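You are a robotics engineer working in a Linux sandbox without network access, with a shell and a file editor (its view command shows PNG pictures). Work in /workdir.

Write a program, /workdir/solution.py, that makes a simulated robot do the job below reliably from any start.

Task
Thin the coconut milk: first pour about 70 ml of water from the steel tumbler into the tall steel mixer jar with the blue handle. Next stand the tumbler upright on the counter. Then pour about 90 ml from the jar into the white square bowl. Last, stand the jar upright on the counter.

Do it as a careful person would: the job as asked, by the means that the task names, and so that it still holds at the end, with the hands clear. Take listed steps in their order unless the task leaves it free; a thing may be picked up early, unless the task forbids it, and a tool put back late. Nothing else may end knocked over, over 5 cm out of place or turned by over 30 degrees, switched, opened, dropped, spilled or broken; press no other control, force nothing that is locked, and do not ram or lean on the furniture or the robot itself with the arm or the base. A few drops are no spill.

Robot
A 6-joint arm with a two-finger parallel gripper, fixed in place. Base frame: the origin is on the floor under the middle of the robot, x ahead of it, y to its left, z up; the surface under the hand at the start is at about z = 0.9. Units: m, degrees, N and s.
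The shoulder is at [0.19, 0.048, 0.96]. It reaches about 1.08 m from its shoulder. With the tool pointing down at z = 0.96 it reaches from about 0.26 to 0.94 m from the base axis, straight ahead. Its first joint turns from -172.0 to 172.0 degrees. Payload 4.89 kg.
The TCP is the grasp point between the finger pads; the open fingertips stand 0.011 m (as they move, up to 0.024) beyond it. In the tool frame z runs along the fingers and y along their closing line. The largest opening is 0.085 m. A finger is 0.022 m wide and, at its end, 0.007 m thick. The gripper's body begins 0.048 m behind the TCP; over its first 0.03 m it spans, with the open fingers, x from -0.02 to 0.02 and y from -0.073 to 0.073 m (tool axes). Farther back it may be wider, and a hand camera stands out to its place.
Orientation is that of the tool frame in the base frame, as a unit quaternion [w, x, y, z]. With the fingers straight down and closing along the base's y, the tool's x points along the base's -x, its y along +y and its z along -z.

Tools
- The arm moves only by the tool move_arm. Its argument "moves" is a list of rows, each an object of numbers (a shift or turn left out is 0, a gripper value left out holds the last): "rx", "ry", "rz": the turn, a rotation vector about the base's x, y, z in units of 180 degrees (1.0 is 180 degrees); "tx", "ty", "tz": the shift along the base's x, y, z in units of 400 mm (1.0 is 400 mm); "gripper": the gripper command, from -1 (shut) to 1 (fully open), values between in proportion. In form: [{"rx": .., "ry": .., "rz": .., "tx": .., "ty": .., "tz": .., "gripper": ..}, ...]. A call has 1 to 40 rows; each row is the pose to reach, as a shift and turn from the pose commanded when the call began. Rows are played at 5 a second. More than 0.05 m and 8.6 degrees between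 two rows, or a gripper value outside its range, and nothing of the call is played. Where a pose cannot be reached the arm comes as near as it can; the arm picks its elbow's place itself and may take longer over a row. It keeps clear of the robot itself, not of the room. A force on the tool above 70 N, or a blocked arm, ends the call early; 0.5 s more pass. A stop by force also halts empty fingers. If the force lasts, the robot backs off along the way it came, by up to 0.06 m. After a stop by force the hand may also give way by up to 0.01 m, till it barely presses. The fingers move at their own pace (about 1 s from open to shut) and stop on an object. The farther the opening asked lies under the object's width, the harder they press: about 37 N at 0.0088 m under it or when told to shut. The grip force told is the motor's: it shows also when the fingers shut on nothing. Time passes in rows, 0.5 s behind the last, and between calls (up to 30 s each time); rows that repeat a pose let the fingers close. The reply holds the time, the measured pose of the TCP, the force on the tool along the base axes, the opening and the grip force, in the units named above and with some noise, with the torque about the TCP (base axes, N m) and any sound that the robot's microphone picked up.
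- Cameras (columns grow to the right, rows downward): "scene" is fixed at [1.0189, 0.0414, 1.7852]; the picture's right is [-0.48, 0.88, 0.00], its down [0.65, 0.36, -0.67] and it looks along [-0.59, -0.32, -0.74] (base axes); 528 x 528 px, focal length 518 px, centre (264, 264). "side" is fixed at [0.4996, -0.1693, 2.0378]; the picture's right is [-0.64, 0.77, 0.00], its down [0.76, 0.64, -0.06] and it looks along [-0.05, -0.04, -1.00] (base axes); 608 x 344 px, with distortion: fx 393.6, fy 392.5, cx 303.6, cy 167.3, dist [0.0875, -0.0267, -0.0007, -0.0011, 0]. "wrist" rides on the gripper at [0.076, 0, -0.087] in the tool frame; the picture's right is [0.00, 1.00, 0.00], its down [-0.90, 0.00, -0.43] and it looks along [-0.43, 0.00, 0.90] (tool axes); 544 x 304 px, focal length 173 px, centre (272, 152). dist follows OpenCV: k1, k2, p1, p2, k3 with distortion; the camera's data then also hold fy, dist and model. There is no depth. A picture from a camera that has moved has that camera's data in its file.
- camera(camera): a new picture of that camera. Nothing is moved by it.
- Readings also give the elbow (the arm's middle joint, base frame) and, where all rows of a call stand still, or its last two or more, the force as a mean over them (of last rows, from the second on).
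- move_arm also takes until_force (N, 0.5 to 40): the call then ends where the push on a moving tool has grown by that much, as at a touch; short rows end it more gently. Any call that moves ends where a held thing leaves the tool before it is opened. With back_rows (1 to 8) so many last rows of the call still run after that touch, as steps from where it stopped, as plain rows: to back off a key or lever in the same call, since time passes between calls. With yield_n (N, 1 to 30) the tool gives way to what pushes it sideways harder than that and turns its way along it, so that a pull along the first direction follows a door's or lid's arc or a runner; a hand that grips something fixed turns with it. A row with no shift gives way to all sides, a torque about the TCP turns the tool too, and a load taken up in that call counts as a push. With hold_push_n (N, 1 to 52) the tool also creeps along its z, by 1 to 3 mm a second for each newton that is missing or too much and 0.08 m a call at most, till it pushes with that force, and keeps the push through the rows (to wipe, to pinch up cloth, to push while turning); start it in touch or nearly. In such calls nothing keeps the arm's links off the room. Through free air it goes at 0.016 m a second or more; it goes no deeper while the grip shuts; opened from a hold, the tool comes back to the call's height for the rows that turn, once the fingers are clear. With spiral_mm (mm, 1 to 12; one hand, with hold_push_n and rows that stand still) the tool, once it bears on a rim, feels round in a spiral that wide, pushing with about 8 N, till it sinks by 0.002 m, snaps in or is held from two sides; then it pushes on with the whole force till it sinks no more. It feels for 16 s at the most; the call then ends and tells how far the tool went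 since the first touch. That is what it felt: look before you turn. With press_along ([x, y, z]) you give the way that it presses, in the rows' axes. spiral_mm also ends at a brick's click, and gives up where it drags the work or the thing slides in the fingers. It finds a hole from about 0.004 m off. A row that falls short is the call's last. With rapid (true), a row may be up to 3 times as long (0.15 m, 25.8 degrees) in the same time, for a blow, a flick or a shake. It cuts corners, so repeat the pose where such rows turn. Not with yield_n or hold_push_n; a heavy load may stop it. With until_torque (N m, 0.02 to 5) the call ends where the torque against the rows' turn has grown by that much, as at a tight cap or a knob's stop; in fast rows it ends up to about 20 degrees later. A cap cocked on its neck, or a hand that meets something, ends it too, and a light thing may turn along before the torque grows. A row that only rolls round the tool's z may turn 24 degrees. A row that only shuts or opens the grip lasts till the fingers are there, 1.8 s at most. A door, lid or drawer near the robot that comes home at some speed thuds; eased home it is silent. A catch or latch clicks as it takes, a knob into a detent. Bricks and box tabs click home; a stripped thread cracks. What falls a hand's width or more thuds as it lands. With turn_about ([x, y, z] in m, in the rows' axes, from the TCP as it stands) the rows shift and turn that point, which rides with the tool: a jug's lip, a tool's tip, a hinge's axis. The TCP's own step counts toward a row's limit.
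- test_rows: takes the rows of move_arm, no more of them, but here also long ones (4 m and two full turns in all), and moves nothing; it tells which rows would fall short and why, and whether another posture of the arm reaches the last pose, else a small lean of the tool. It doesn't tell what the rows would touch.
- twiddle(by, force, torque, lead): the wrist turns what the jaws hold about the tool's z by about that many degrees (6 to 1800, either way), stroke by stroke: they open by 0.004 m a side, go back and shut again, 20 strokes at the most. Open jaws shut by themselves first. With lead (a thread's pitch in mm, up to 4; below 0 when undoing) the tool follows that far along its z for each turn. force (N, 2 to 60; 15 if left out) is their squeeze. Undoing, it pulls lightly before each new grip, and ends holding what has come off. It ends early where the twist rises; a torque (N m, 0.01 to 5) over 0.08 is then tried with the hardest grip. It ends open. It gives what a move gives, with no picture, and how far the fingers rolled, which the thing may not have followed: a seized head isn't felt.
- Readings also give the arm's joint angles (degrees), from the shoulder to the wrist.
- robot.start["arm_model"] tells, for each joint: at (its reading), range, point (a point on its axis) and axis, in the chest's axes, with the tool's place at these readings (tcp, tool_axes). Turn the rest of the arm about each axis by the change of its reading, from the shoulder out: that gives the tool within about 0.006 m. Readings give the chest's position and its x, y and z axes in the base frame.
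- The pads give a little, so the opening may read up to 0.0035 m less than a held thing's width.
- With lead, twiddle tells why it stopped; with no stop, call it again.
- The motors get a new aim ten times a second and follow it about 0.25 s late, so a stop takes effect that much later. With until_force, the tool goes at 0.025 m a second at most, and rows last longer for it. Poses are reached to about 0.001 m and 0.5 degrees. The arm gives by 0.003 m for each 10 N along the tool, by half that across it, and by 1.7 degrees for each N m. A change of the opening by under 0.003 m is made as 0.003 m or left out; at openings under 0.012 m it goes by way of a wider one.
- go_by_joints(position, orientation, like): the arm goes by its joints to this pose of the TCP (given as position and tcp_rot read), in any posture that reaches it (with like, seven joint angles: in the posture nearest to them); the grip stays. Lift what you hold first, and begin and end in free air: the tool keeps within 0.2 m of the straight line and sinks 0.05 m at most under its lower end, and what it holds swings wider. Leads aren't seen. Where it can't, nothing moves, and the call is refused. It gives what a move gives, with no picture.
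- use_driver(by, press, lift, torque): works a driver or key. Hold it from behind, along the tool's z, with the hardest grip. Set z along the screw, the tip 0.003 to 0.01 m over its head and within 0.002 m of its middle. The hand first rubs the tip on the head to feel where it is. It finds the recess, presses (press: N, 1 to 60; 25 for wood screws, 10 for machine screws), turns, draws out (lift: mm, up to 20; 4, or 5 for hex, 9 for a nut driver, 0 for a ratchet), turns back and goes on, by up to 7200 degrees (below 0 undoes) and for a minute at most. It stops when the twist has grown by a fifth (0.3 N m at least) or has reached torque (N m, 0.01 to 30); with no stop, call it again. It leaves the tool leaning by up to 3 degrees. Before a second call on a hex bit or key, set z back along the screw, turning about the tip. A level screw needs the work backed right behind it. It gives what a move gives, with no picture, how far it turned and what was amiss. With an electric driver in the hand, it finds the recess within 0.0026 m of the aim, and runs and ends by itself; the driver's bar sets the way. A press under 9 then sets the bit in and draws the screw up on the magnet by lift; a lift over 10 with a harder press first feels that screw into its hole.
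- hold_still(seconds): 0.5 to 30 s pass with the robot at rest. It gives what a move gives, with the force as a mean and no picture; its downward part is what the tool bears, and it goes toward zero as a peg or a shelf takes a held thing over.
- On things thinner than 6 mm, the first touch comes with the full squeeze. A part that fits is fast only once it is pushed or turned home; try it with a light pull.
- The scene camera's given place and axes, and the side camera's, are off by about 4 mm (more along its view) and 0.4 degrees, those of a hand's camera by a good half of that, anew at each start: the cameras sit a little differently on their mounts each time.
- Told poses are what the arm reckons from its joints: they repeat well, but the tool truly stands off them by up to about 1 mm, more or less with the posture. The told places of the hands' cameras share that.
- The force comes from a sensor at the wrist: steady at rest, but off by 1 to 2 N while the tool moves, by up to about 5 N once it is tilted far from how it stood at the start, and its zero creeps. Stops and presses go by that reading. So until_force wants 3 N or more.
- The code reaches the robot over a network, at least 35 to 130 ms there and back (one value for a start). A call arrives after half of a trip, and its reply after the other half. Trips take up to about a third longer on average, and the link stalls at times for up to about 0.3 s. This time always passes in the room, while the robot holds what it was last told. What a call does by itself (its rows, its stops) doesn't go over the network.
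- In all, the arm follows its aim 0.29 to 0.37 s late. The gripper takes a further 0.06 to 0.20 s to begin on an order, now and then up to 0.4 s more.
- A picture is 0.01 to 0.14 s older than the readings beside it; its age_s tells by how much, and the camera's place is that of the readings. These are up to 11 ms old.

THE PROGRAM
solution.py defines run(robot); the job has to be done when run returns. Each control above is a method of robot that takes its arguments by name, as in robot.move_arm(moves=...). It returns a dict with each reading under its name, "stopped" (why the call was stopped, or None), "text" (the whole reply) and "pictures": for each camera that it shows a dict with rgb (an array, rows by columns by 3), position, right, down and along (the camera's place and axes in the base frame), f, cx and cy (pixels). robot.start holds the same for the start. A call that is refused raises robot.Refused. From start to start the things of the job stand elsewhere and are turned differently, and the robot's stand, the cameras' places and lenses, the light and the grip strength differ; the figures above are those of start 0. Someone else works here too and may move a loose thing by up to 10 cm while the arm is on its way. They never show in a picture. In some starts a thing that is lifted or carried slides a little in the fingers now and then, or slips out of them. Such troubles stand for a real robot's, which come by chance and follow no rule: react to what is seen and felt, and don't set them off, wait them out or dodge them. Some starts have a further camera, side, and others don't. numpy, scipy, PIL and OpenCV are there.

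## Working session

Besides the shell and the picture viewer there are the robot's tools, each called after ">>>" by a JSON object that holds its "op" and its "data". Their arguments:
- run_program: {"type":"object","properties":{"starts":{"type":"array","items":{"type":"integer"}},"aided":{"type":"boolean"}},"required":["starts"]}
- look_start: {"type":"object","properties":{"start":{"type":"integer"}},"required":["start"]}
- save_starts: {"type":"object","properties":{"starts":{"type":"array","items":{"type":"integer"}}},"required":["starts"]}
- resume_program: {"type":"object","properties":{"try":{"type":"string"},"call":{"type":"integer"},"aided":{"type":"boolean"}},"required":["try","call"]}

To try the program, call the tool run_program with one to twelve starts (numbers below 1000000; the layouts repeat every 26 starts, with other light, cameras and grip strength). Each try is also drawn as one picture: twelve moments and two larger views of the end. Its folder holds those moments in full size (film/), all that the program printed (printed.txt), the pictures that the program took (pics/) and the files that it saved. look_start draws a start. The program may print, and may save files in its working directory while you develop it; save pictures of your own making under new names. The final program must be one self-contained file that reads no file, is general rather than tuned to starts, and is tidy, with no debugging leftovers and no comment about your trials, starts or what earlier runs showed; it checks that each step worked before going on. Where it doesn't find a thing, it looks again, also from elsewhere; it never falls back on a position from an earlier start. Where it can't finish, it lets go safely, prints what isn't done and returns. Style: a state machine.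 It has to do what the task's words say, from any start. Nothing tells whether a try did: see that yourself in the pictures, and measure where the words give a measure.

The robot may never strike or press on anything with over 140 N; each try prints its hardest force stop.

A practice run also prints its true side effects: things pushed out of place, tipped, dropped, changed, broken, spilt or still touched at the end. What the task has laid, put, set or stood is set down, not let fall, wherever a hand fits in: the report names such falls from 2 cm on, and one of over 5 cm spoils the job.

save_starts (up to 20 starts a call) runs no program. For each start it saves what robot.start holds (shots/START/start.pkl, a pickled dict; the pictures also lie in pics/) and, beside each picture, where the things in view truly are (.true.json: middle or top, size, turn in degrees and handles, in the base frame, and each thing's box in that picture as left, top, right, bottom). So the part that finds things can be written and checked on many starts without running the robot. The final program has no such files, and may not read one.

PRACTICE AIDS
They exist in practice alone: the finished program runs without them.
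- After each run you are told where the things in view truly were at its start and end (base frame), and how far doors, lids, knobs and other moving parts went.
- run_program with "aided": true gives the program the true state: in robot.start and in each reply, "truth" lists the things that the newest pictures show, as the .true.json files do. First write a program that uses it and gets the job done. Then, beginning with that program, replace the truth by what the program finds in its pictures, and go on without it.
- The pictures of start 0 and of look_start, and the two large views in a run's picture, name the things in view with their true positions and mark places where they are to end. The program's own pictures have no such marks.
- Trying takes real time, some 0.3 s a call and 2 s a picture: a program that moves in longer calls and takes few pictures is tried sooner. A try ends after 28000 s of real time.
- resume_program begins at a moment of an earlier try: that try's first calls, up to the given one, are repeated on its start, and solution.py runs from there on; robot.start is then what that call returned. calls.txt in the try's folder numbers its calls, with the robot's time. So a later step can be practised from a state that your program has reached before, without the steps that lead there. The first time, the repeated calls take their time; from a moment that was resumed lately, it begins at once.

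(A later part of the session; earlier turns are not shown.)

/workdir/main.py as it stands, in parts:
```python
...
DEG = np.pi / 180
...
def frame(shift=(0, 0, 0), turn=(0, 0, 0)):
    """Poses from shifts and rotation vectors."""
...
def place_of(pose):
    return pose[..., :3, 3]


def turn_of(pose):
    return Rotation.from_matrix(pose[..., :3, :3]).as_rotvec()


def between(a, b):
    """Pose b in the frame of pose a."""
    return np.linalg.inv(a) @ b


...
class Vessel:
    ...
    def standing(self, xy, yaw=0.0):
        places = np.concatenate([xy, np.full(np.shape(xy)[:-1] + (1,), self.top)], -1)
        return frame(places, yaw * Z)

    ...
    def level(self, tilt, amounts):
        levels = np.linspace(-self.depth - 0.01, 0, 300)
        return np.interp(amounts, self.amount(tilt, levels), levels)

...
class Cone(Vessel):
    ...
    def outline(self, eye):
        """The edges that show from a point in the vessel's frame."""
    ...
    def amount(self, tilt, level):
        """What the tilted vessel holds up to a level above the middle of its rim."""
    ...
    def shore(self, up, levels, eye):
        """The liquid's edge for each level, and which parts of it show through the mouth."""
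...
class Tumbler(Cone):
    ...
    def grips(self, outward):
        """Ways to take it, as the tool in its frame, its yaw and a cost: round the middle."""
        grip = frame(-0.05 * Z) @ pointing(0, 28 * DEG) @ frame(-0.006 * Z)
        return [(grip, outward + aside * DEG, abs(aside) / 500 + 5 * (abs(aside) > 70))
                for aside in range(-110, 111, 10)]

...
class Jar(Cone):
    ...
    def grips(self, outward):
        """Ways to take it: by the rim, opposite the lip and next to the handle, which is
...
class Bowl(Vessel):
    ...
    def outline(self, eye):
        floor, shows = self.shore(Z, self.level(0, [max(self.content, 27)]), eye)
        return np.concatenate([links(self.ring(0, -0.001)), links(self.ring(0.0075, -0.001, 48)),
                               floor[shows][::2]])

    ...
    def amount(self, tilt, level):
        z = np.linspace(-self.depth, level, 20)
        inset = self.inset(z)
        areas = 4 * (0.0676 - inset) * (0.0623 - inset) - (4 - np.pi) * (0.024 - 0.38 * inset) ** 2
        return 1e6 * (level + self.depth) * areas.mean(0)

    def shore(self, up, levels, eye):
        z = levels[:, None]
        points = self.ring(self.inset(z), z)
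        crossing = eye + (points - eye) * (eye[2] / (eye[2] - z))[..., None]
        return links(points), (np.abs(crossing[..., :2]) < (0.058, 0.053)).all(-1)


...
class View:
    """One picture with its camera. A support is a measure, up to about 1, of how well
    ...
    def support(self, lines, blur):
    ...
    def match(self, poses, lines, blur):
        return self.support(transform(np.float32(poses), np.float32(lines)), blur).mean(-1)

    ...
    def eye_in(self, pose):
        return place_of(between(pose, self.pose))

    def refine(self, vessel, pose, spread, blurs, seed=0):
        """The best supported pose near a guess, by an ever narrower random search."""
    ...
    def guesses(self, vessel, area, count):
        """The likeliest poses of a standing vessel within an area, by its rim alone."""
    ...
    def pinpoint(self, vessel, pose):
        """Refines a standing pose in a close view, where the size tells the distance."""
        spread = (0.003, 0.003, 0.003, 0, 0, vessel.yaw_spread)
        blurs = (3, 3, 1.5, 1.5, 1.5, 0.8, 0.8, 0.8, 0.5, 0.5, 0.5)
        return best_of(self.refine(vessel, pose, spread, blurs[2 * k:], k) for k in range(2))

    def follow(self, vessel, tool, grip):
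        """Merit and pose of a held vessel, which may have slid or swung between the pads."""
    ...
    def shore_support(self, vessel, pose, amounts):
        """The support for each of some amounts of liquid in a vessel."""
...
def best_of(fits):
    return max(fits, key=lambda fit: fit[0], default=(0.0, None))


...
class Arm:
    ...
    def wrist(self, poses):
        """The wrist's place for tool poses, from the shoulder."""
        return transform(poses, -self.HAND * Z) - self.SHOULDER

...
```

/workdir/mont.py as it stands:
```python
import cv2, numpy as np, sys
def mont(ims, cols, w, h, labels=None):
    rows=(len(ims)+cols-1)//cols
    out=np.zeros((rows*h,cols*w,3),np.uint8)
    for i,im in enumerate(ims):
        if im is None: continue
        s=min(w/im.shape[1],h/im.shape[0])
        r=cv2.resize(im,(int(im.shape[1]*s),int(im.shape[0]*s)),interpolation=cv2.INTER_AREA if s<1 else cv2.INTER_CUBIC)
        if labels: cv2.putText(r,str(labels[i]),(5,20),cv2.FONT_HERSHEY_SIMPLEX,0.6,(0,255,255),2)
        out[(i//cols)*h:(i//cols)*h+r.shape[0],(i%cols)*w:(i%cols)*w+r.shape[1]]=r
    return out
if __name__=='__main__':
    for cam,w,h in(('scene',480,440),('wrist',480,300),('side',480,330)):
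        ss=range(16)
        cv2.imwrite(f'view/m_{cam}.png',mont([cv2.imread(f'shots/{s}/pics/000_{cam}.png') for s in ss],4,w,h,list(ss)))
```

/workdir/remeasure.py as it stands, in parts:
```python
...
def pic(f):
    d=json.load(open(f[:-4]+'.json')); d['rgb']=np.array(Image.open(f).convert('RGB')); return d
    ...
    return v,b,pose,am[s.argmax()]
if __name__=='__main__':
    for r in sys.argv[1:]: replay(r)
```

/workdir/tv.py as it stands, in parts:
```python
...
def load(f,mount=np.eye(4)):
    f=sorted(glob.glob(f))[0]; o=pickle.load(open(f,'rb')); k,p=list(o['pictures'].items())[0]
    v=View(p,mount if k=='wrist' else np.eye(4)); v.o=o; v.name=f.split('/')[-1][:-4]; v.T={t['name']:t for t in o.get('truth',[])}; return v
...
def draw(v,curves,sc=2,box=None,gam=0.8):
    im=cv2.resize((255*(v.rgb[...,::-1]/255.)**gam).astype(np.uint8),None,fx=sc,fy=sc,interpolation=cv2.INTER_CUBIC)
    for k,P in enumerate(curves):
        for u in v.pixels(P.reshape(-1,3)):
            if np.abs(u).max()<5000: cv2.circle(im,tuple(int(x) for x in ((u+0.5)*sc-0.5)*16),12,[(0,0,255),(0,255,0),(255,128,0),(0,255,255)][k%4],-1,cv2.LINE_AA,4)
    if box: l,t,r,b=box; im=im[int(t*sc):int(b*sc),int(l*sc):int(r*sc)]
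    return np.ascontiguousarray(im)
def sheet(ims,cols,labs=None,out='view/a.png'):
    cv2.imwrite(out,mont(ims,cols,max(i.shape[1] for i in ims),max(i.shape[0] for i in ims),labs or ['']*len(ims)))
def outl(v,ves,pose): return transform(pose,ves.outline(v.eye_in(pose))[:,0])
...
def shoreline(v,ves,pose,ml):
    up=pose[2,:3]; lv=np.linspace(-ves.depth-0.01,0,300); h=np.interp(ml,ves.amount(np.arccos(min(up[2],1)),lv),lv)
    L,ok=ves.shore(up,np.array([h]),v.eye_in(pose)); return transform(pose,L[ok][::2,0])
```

```bash
cd /workdir && cat > _a.py <<'E'
from remeasure import pic
from tv import *
st=pickle.load(open('shots/0/start.pkl','rb'))
tool0=frame(st['position'],Rotation.from_quat(np.roll(st['tcp_rot'],-1)).as_rotvec())
rel=between(View(st['pictures']['wrist']).told,tool0)
jar=Jar(); jar.pose=np.eye(4); G=[g for g,_,c in jar.grips(0)][8::12]
ims=[];labs=[]
for n in (139,140):
    v=View(pic(f'runs/043_start308/pics/{n}_wrist.png')); tool=v.told@rel
    m,pose=best_of(v.follow(jar,tool,g) for g in G)
    am=np.arange(330,560,.5); s=v.shore_support(jar,pose,am); ml=am[s.argmax()]
    print(n,m,ml,s.max(),place_of(between(v.pose,pose)),turn_of(between(v.pose,pose))/DEG)
    ims.append(draw(v,[outl(v,jar,pose),shoreline(v,jar,pose,ml)],3,gam=0.8)); labs.append('%d %.0f'%(n,ml))
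sheet(ims,1,labs,'view/modes.png')
E
python3 _a.py
```

```text
139 0.4819158025492597 427.0 0.6873829 [0.0668 0.0399 0.0952] [-151.4231    1.3703   -6.6173]
140 0.5023105112646331 414.0 0.61135 [0.0679 0.0396 0.0961] [-151.5136    1.6882   -6.0591]
```

View /workdir/view/modes.png

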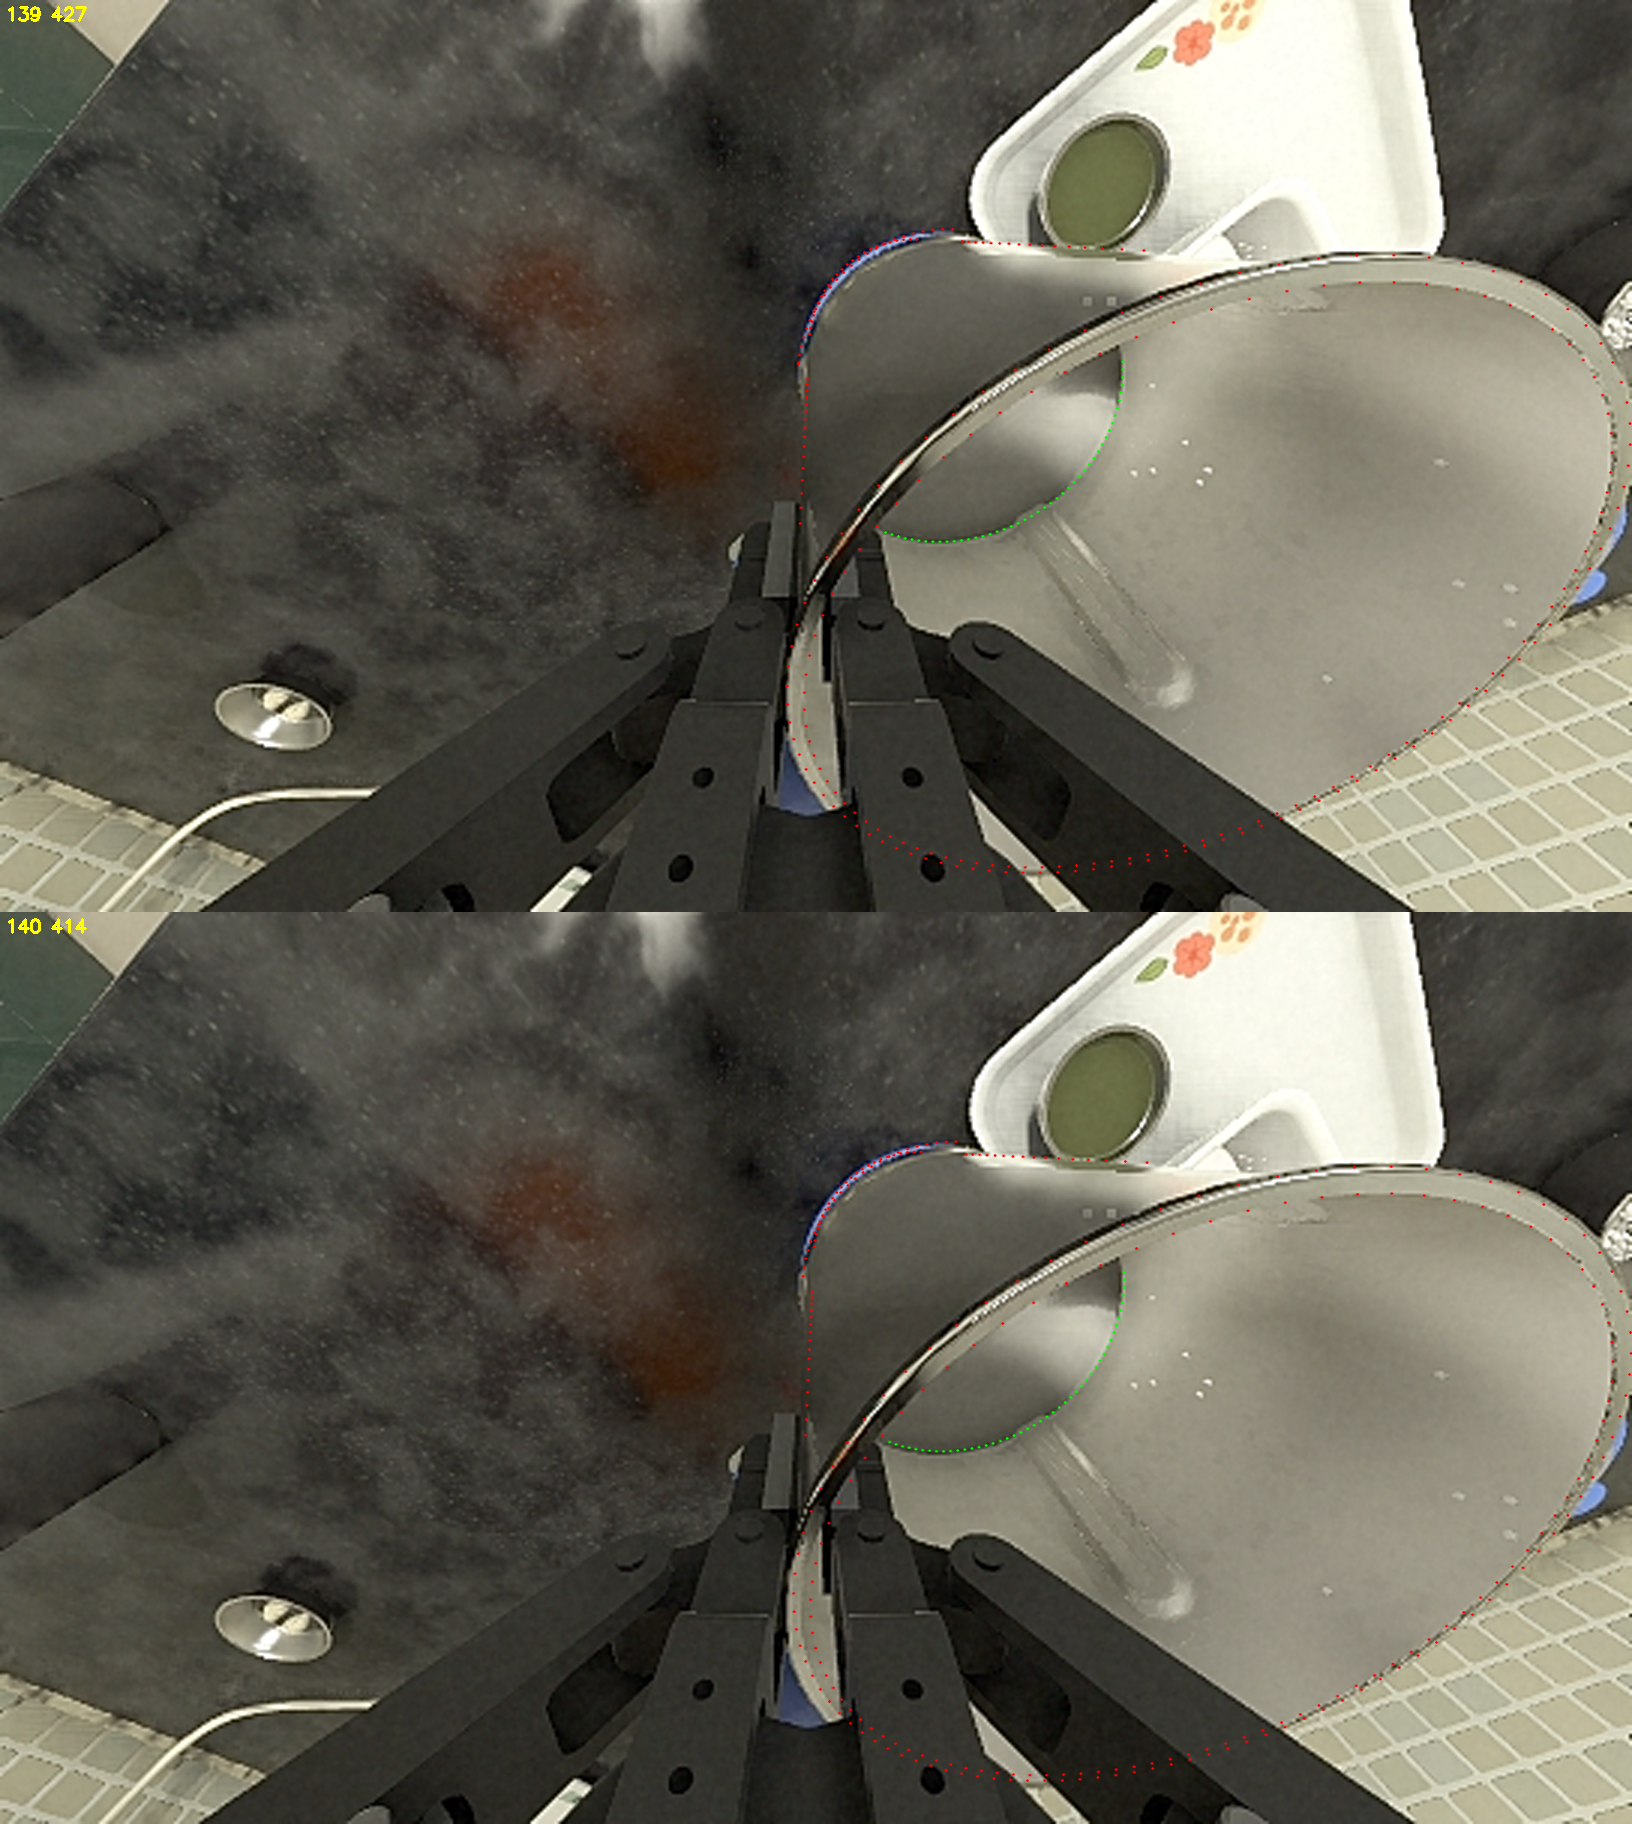

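```bash
cd /workdir && mkdir -p gcache && cat > g_make.py <<'E'
import sys,glob,json,pickle,os
from remeasure import pic
from main import *
cv2.setNumThreads(1)
st=pickle.load(open('shots/0/start.pkl','rb'))
tool0=frame(st['position'],Rotation.from_quat(np.roll(st['tcp_rot'],-1)).as_rotvec())
rel=between(View(st['pictures']['wrist']).told,tool0)
jar=Jar(); jar.pose=np.eye(4)
runs=sorted(glob.glob('runs/04[0-3]_*'),reverse=True)[int(sys.argv[1])::2]
for run in runs:
    out='gcache/'+run[5:]+'.pkl'
    if os.path.exists(out): continue
    fs=sorted(glob.glob(run+'/pics/*wrist.png')); groups=[]; last=None
    for f in fs:
        d=json.load(open(f[:-4]+'.json')); p=np.r_[d['position'],d['along']]
        if last is not None and np.abs(p-last).max()<0.002: groups[-1].append(f)
        else: groups.append([f])
        last=p
    def isjar(g):
        t=View(pic(g[0])).told@rel
        return t[2,2]<-0.94 and t[2,3]<1.2
    groups=[g[len(g)%3:] for g in groups if len(g)>=3 and isjar(g)]
    G=[g for g,_,c in jar.grips(0)][4::12]; res=[]
    for g in groups:
        r=[]
        for f in g[:6]:
            v=View(pic(f)); tool=v.told@rel
            m,pose=best_of(v.follow(jar,tool,x) for x in G); G=[between(pose,tool)]
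            r.append((f,m,pose))
        res.append(r)
    v=View(pic(fs[-1])); b=Bowl(); b.content=90; c=place_of(v.pose)[:2]
    gs=[b.standing(c,-79*DEG)]+[b.standing(place_of(g)[:2],-79*DEG) for g in v.guesses(b,(c-0.12,c+0.12),3)]
    sup,pose=best_of(v.pinpoint(b,g) for g in gs); am=np.arange(0,250,.5); ml=am[v.shore_support(b,pose,am).argmax()]
    pickle.dump(dict(groups=res,bowl=ml,bowlpic=fs[-1],bowlpose=pose),open(out,'wb')); print(run,[len(r) for r in res],ml,flush=True)
E
export OMP_NUM_THREADS=1 OPENBLAS_NUM_THREADS=1; time (timeout 560 python3 g_make.py 0 & timeout 560 python3 g_make.py 1; wait)
```

```text
runs/043_start311 [3, 3, 3] 85.5
runs/043_start308 [3, 3, 3, 6] 95.0
runs/043_start306 [6, 3, 3, 3] 89.5
runs/043_start305 [3, 3, 3, 3, 3] 91.5
runs/043_start304 [3, 3, 3, 3] 86.0
runs/043_start301 [3, 3, 3] 85.5
runs/043_start299 [3, 3, 3] 97.0
runs/043_start297 [3, 3, 3, 6, 3] 109.0
runs/043_start295 [6, 3, 3] 97.5
runs/043_start291 [3, 3, 6, 3] 98.0
runs/043_start289 [3, 6, 3] 104.0
runs/042_start284 [3, 3, 6] 78.0
runs/043_start287 [3, 3, 6, 3] 96.5
runs/042_start279 [3] 83.5
runs/042_start281 [3, 3, 6] 93.0
runs/042_start274 [6, 6, 3] 84.5
runs/042_start277 [3, 3, 3, 3] 86.0
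runs/042_start270 [3, 3] 89.0
runs/042_start272 [3, 3, 3] 95.0
runs/042_start266 [3, 3, 3, 3] 84.5
runs/042_start268 [3, 3, 3, 3] 84.5
runs/042_start262 [3, 3, 3] 85.0
runs/042_start264 [3, 3, 3] 93.5
runs/041_start76 [3, 3, 3, 3] 92.5
runs/042_start260 [3, 3, 3] 85.0
runs/041_start51 [3, 3, 6] 79.5
runs/041_start70 [3, 3, 3] 94.5
runs/041_start49 [3, 3, 3, 3] 94.0
runs/041_start50 [3, 3, 3, 3] 89.5
runs/041_start47 [3, 3, 3] 83.0
runs/041_start48 [3, 3, 3, 3] 91.0
runs/041_start45 [3, 3] 82.5
runs/041_start46 [3, 3, 3, 3] 88.0
runs/041_start43 [3, 3, 3, 3, 3, 3, 3, 3] 97.5
runs/041_start44 [3, 3, 6] 90.5
runs/040_start25 [3, 3, 3] 87.0
runs/041_start42 [3, 3, 3] 83.5
runs/040_start24 [3, 3, 3] 99.0
runs/040_start23 [3, 3, 6] 91.5
runs/040_start22 [3, 3, 3] 93.0
runs/040_start21 [3, 3, 3, 6] 90.5
runs/040_start20 [3, 6, 3] 85.5
runs/040_start19 [3, 3, 3] 95.0
runs/040_start18 [3, 3, 3] 108.0
runs/040_start17 [3, 3, 3] 86.5
runs/040_start16 [3, 6, 3, 3] 91.5
real	7m25.036s
user	11m46.392s
sys	0m3.698s
```

```bash
cd /workdir && ls gcache | wc -l && cmp main.py solution.py && cat > g_eval.py <<'E'
import sys,glob,pickle,time
from multiprocessing import Pool
from remeasure import pic
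from main import *
cv2.setNumThreads(1)
jar=Jar(); AM=np.arange(360,560,.5)
SP=np.array([0.002,0.002,0.002,0.025,0.025,0])
def read(v,pose): return AM[v.shore_support(jar,pose,AM).argmax()]
def base(v,pose): return read(v,pose)
def smooth(b):
    def f(v,pose): return read(v,v.refine(jar,pose,0.4*SP,(b,)*10)[1])
    return f
def joint(b,w,n=10):
    def f(v,pose):
        ml=read(v,pose); up=pose[2,:3]; tilt=np.arccos(min(up[2],1)); lv=jar.level(tilt,np.array([ml]))
        eye=v.eye_in(pose); L,ok=jar.shore(up,lv,eye); shore=L[ok][::2]
        L2,_=jar.shore(up,lv+0.001,eye); d=(L2[ok][::2]-shore)/0.001
        lines=jar.outline(eye); rnd=np.random.default_rng(0)
        mean,sc=np.zeros(7),np.diag(np.r_[0.4*SP,0.001])
        for _ in range(n):
            st=mean+rnd.standard_normal((200,7))@sc; P=pose@frame(st[:,:3],st[:,3:6])
            pts=shore[None]+st[:,6,None,None,None]*d[None]
            pts=np.einsum('nij,nkmj->nkmi',P[:,:3,:3],pts)+P[:,None,None,:3,3]
            s=v.match(P,lines,b)+w*v.support(np.float32(pts),0.8).mean(-1)
            best=st[np.argsort(-s)[:20]]; off=best-(mean+best.mean(0))/2
            sc=np.linalg.qr(np.vstack([0.21*off,0.39*sc]),mode='r'); mean=best.mean(0)
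        return float(jar.amount(tilt,lv[0]+mean[6]))
    return f
V=dict(base=base,s08=smooth(0.8),s15=smooth(1.5),s3=smooth(3),j08=joint(0.8,0.5),j15=joint(1.5,0.5),j15w1=joint(1.5,1.5),j3=joint(3,0.5))
def one(f):
    d=pickle.load(open(f,'rb')); out={k:[] for k in V}
    for g in d['groups']:
        vs=[(View(pic(p)),pose) for p,m,pose in g[:3]]
        for k in V: out[k].append([V[k](v,pose) for v,pose in vs])
    return f[7:-4],d['bowl'],out
def report(R,keys):
    skip=('start279','start45','start291','start43','start305')
    for k in keys:
        sc=np.concatenate([np.ptp(o[k],axis=1) for _,_,o in R])
        e=np.array([np.median(o[k][0])-np.median(o[k][-1])-b for n,b,o in R if not n.endswith(skip)])
        full=np.array([np.median(o[k][0]) for n,b,o in R])
        print('%-7s ptp mean %.1f p95 %.1f | vs bowl mean %.1f sd %.2f max %.1f | full %.1f sd %.1f'%(k,sc.mean(),np.percentile(sc,95),e.mean(),e.std(),np.abs(e-e.mean()).max(),full.mean(),full.std()))
if __name__=='__main__':
    with Pool(2) as p: R=p.map(one,sorted(glob.glob('gcache/*.pkl')),1)
    pickle.dump(R,open('g_res.pkl','wb')); report(R,V)
E
export OMP_NUM_THREADS=1 OPENBLAS_NUM_THREADS=1; time timeout 570 python3 g_eval.py
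```

```text
46
base    ptp mean 3.7 p95 14.2 | vs bowl mean -2.0 sd 13.84 max 61.0 | full 509.4 sd 13.1
s08     ptp mean 3.4 p95 10.1 | vs bowl mean -1.1 sd 10.53 max 39.4 | full 509.3 sd 10.5
s15     ptp mean 3.0 p95 6.5 | vs bowl mean -1.6 sd 8.91 max 35.4 | full 506.4 sd 8.9
s3      ptp mean 10.6 p95 59.2 | vs bowl mean -3.3 sd 22.20 max 77.7 | full 492.2 sd 28.7
j08     ptp mean 2.8 p95 10.4 | vs bowl mean -0.4 sd 5.49 max 13.0 | full 510.0 sd 5.0
j15     ptp mean 2.2 p95 6.2 | vs bowl mean -0.8 sd 4.95 max 13.5 | full 505.4 sd 4.7
j15w1   ptp mean 2.2 p95 6.2 | vs bowl mean -1.7 sd 4.70 max 12.9 | full 503.7 sd 4.4
j3      ptp mean 2.7 p95 7.7 | vs bowl mean 0.5 sd 5.90 max 24.4 | full 498.1 sd 5.6
real	5m49.918s
user	9m42.712s
sys	0m2.483s
```

```bash
cd /workdir && cat > _a.py <<'E'
import pickle,numpy as np,re
R=pickle.load(open('g_res.pkl','rb'))
for n,b,o in R:
    t=open(f'runs/{n}/printed.txt').read(); w,c=re.findall(r'Poured about (\d+)',t)
    s=''
    for k in ('base','j08','j15w1'):
        m=np.median(o[k],axis=1); s+=' | %4.0f '%m[0]+('%-16s'%' '.join('%.0f'%(m[0]-x) for x in m[1:5]))
    print('%-13s'%n,w,'bowl %5.1f said %3s'%(b,c),s)
E
python3 _a.py
```

```text
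040_start16   66 bowl  91.5 said  91  |  514 58 82 90         |  512 59 84 92         |  501 58 83 90        
040_start17   69 bowl  86.5 said  89  |  516 50 92            |  517 62 97            |  508 55 91           
040_start18   72 bowl 108.0 said 104  |  502 79 96            |  503 80 101           |  502 85 102          
040_start19   72 bowl  95.0 said  94  |  518 74 98            |  512 69 95            |  509 70 95           
040_start20   70 bowl  85.5 said  85  |  522 74 88            |  517 66 85            |  509 65 85           
040_start21   66 bowl  90.5 said  92  |  508 66 78 85         |  506 67 81 97         |  501 67 85 96        
040_start22   66 bowl  93.0 said  90  |  507 70 85            |  505 68 86            |  496 64 81           
040_start23   70 bowl  91.5 said  92  |  513 70 94            |  511 69 91            |  503 67 91           
040_start24   68 bowl  99.0 said 103  |  508 70 92            |  510 74 97            |  502 72 93           
040_start25   70 bowl  87.0 said  87  |  516 72 104           |  514 73 86            |  506 71 83           
041_start42   66 bowl  83.5 said  85  |  515 74 90            |  514 73 90            |  501 63 84           
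041_start43   72 bowl  97.5 said  96  |  513 18 22 40 74      |  510 17 21 39 73      |  501 22 27 42 71     
041_start44   69 bowl  90.5 said  93  |  502 68 97            |  504 68 95            |  498 63 92           
041_start45   70 bowl  82.5 said  82  |  519 63               |  514 57               |  509 53              
041_start46   68 bowl  88.0 said  88  |  508 59 77 87         |  507 57 77 86         |  507 67 82 92        
041_start47   70 bowl  83.0 said  83  |  514 72 88            |  512 70 85            |  502 64 77           
041_start48   69 bowl  91.0 said 100  |  516 54 80 104        |  513 54 84 95         |  506 52 80 92        
041_start49   72 bowl  94.0 said  92  |  509 70 76 88         |  508 69 77 89         |  502 69 82 93        
041_start50   68 bowl  89.5 said  89  |  519 64 82 88         |  518 63 81 89         |  506 59 78 84        
041_start51   66 bowl  79.5 said  84  |  514 68 94            |  514 69 84            |  501 68 77           
041_start70   67 bowl  94.5 said  94  |  502 69 92            |  501 66 91            |  498 67 91           
041_start76   68 bowl  92.5 said  94  |  508 60 86 95         |  506 61 86 93         |  491 58 76 84        
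042_start260  69 bowl  85.0 said  87  |  510 78 93            |  505 70 80            |  501 70 80           
042_start262  76 bowl  85.0 said  86  |  522 71 92            |  520 70 92            |  510 68 88           
042_start264  72 bowl  93.5 said  91  |  512 57 84            |  510 59 87            |  507 65 90           
042_start266  68 bowl  84.5 said  85  |  516 60 82 88         |  513 59 81 86         |  508 57 79 85        
042_start268  70 bowl  84.5 said  84  |  514 57 75 86         |  513 57 73 82         |  501 49 66 73        
042_start270  68 bowl  89.0 said  94  |  502 104              |  501 102              |  502 100             
042_start272  69 bowl  95.0 said  94  |  506 70 92            |  502 66 92            |  500 64 96           
042_start274  74 bowl  84.5 said  86  |  498 58 70            |  510 73 86            |  508 73 87           
042_start277  72 bowl  86.0 said  89  |  522 64 85 92         |  517 66 85 91         |  506 58 78 83        
042_start279  71 bowl  83.5 said  83  |  524                  |  518                  |  513                 
042_start281  69 bowl  93.0 said  95  |  508 68 91            |  506 68 91            |  504 73 93           
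042_start284  68 bowl  78.0 said  81  |  518 57 80            |  517 59 82            |  504 56 79           
043_start287  73 bowl  96.5 said  95  |  512 73 83 93         |  509 72 79 91         |  506 74 82 92        
043_start289  72 bowl 104.0 said 102  |  512 78 101           |  504 74 95            |  494 82 101          
043_start291  71 bowl  98.0 said 102  |  508 64 83 106        |  504 63 74 88         |  498 63 69 87        
043_start295  72 bowl  97.5 said  97  |  459 72 54            |  506 72 107           |  507 73 100          
043_start297  69 bowl 109.0 said 104  |  510 58 79 79 98      |  508 57 77 80 99      |  502 58 78 83 104    
043_start299  74 bowl  97.0 said  97  |  512 52 92            |  511 51 92            |  508 52 92           
043_start301  73 bowl  85.5 said  87  |  514 78 86            |  512 75 81            |  508 73 79           
043_start304  70 bowl  86.0 said  86  |  503 73 79 86         |  502 70 76 85         |  504 70 80 88        
043_start305  72 bowl  91.5 said  91  |  514 64 82 86 91      |  513 66 83 84 92      |  506 66 84 79 95     
043_start306  72 bowl  89.5 said  88  |  450 -1 23 26         |  506 55 82 84         |  502 50 85 92        
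043_start308  70 bowl  95.0 said  99  |  514 70 82 98         |  513 70 83 85         |  506 67 81 85        
043_start311  69 bowl  85.5 said  85  |  515 54 84            |  514 54 87            |  502 55 84           
```

```bash
cd /workdir && cat dev/hooks.py | head -90; grep -n "schedule\|aim \|done" runs/041_start42/log.txt | cut -c1-200 | tail -22; ls runs/041_start42 | tail -32 | tr '\n' ' '; ls -d runs/03[5-9]_* | tr '\n' ' '; ls runs/038_*/p0*aim* | wc -l; ls runs/039_*/p0*aim* | wc -l
```

```text
# ================================================================ DEV HOOKS
import pickle, time
np.set_printoptions(precision=4, suppress=True, linewidth=200)
CAL = __CAL__
LOG = []
G = {"n": 0, "state": "start", "job": None}


def log(*a):
    j = G["job"]
    with open("log.txt", "a") as f:
        f.write("%6.1f %-14s " % (j.arm.reading["time_s"] if j else 0, G["state"]) + " ".join(str(x) for x in a) + "\n")


def wrap(cls, name):
    def deco(fn):
        orig = getattr(cls, name)
        def w(*a, **k):
            return fn(orig, *a, **k)
        w.__name__ = name
        setattr(cls, name, w)
    return deco


@wrap(Eyes, "view")
def _(orig, s, camera="wrist"):
    o = s.robot.camera(camera=camera)
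    j = G["job"]
    G["n"] += 1
    p = j.pours[0] if j.pours else None
    o.update(reading={k: v for k, v in j.arm.reading.items() if k != "pictures"}, tool=j.arm.pose, mount=s.mount,
             vessels={v.name: v.pose for v in j.vessels},
             pour=p and {k: (v.name if isinstance(v, Vessel) else v) for k, v in vars(p).items()})
    pickle.dump(o, open("p%03d_%s_%s.pkl" % (G["n"], G["state"], camera), "wb"))
    picture = o["pictures"][camera]
    v = View(picture, s.mount) if camera == "wrist" else View(picture)
    v.n = G["n"]
    return v


@wrap(Eyes, "sight")
def _(orig, s, vessel, view, *a):
    r = orig(s, vessel, view, *a)
    sup = view.pinpoint(vessel, vessel.pose)[0]
    log("#%d sight" % view.n, vessel.name, "moved", r and round(r * 1e3, 1), "sup %.2f" % sup, place_of(vessel.pose), "mount", 1e3 * place_of(s.mount), turn_of(s.mount) / DEG)
    return r


@wrap(View, "follow")
def _(orig, s, vessel, tool, grip):
    sup, p = orig(s, vessel, tool, grip)
    d = between(tool @ np.linalg.inv(grip), p)
    r = G["job"].arm.reading
    log("#%d follow sup %.2f" % (s.n, sup), "d", (1e3 * place_of(d)).round(1), (turn_of(d) / DEG).round(2), "tilt %.2f" % (np.arccos(min(p[2, 2], 1)) / DEG), "gap", r["finger_gap"], r["finger_force"], "F", r["contact_force"])
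    return sup, p


@wrap(View, "shore_support")
def _(orig, s, vessel, pose, amounts):
    r = orig(s, vessel, pose, amounts)
    log("#%d shore %s %.1f ml sup %.2f" % (s.n, vessel.name, amounts[r.argmax()], r.max()))
    return r


@wrap(View, "misses")
def _(orig, s, vessel, held, held_pose):
    rim = transform(vessel.pose, vessel.rim(96))
    behind = held.hides(s.eye_in(held_pose), transform(np.linalg.inv(held_pose), rim[:, 0]))
    free = s.shows(rim[:, 0]) & ~behind
    shifts = frame(np.mgrid[-8:9, -8:9, 0:1].reshape(3, -1).T / 1000)
    m = s.match(shifts, rim[free], 0.8) if free.any() else np.zeros(1)
    log("#%d misses free %.2f sup %.2f" % (s.n, free.mean(), m.max()), place_of(shifts[m.argmax()]))
    return orig(s, vessel, held, held_pose)


@wrap(Eyes, "search")
def _(orig, s, vessel, views, area):
    r = orig(s, vessel, views, area)
    log("search", vessel.name, [(round(m, 2), place_of(p)[:2].round(3).tolist()) for m, p in r[:4]])
    return r


@wrap(Arm, "play")
def _(orig, s, poses, *a, **k):
    t0 = time.time()
    try:
        return orig(s, poses, *a, **k)
    finally:
85: 180.7 aim            #31 follow sup 0.50 d [ 0.  -1.4 -2.3] [ 2.25 -0.88  0.  ] tilt 51.22 gap 0.004 26.0 F [0.3, 0.5, -11.7]
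86: 180.7 aim            #31 misses free 0.06 sup 0.75 [-0.002  0.001  0.   ]
87: 185.7 aim            SLOW call: 2 rows, 98 s
88: 185.7 aim            done cpu 3.2 
89: 185.7 tip            schedule content 515.0 missing 90.0 from 53.0 brim 60.0 [60.8  62.31 62.91 63.06 55.96]
98: 200.7 tip            done cpu 5.0 full 515.0 model 446.6 poured 0.0
109: 209.5 measure        done cpu 7.8 full 515.0 model 450.5 poured 64.5
110: 223.6 aim            #38 follow sup 0.54 d [ 1.5  0.6 -2.1] [-0.46 -0.37  0.  ] tilt 54.74 gap 0.0028 25.0 F [0.0, 0.3, -10.5]
111: 223.6 aim            #38 follow sup 0.50 d [-0.3 -4.1 -9.5] [ 4.34 -0.87  0.57] tilt 54.74 gap 0.0028 25.0 F [0.0, 0.3, -10.5]
112: 223.6 aim            #38 misses free 0.11 sup 0.66 [-0.001 -0.003  0.   ]
113: 227.4 aim            SLOW call: 2 rows, 40 s
114: 227.4 aim            done cpu 2.8 
115: 227.4 tip            schedule content 450.5 missing 25.5 from 55.1 brim 62.1 [64.46 55.96]
118: 231.6 tip            done cpu 0.2 full 515.0 model 431.1 poured 64.5
129: 240.6 measure        done cpu 7.8 full 515.0 model 426.0 poured 89.0
130: 255.4 bring_back     done cpu 0.0 
133: 261.3 set_down       done cpu 2.7 landed dz -2.5 F [0.2, 0.1, -11.7]
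134: 265.7 release        done cpu 0.0 
136: 265.7 check_standing done cpu 0.8 
139: 271.0 check_bowl     done cpu 0.9 full 511.1 model 426.0 poured 85.2
140: 271.0 review         done cpu 0.0 
141: 277.9 retire         done cpu 0.0 
p016_measure_wrist.pkl p017_measure_wrist.pkl p018_measure_wrist.pkl p019_set_down_wrist.pkl p020_check_standing_wrist.pkl p021_inspect_wrist.pkl p022_reach_wrist.pkl p023_reach_wrist.pkl p024_lift_wrist.pkl p025_carry_wrist.pkl p026_carry_scene.pkl p027_carry_side.pkl p028_measure_wrist.pkl p029_measure_wrist.pkl p030_measure_wrist.pkl p031_aim_wrist.pkl p032_tip_wrist.pkl p033_tip_wrist.pkl p034_tip_wrist.pkl p035_measure_wrist.pkl p036_measure_wrist.pkl p037_measure_wrist.pkl p038_aim_wrist.pkl p039_measure_wrist.pkl p040_measure_wrist.pkl p041_measure_wrist.pkl p042_set_down_wrist.pkl p043_check_standing_wrist.pkl p044_check_bowl_wrist.pkl pics printed.txt solution.py runs/036_start105 runs/036_start106 runs/036_start107 runs/036_start108 runs/036_start109 runs/036_start110 runs/036_start111 runs/036_start112 runs/036_start113 runs/036_start115 runs/036_start117 runs/036_start119 runs/037_start106 runs/037_start108 runs/037_start110 runs/037_start111 runs/037_start113 runs/037_start114 runs/037_start115 runs/037_start119 runs/037_start80 runs/037_start81 runs/037_start84 runs/037_start90 runs/038_start130 runs/038_start131 runs/038_start132 runs/038_start134 runs/038_start135 runs/038_start136 runs/038_start137 runs/038_start139 runs/038_start141 runs/038_start142 runs/038_start143 runs/038_start144 runs/039_start116 runs/039_start118 runs/039_start133 runs/039_start138 runs/039_start140 runs/039_start144 runs/039_start145 runs/039_start156 runs/039_start157 runs/039_start162 runs/039_start169 runs/039_start170 36
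37
```

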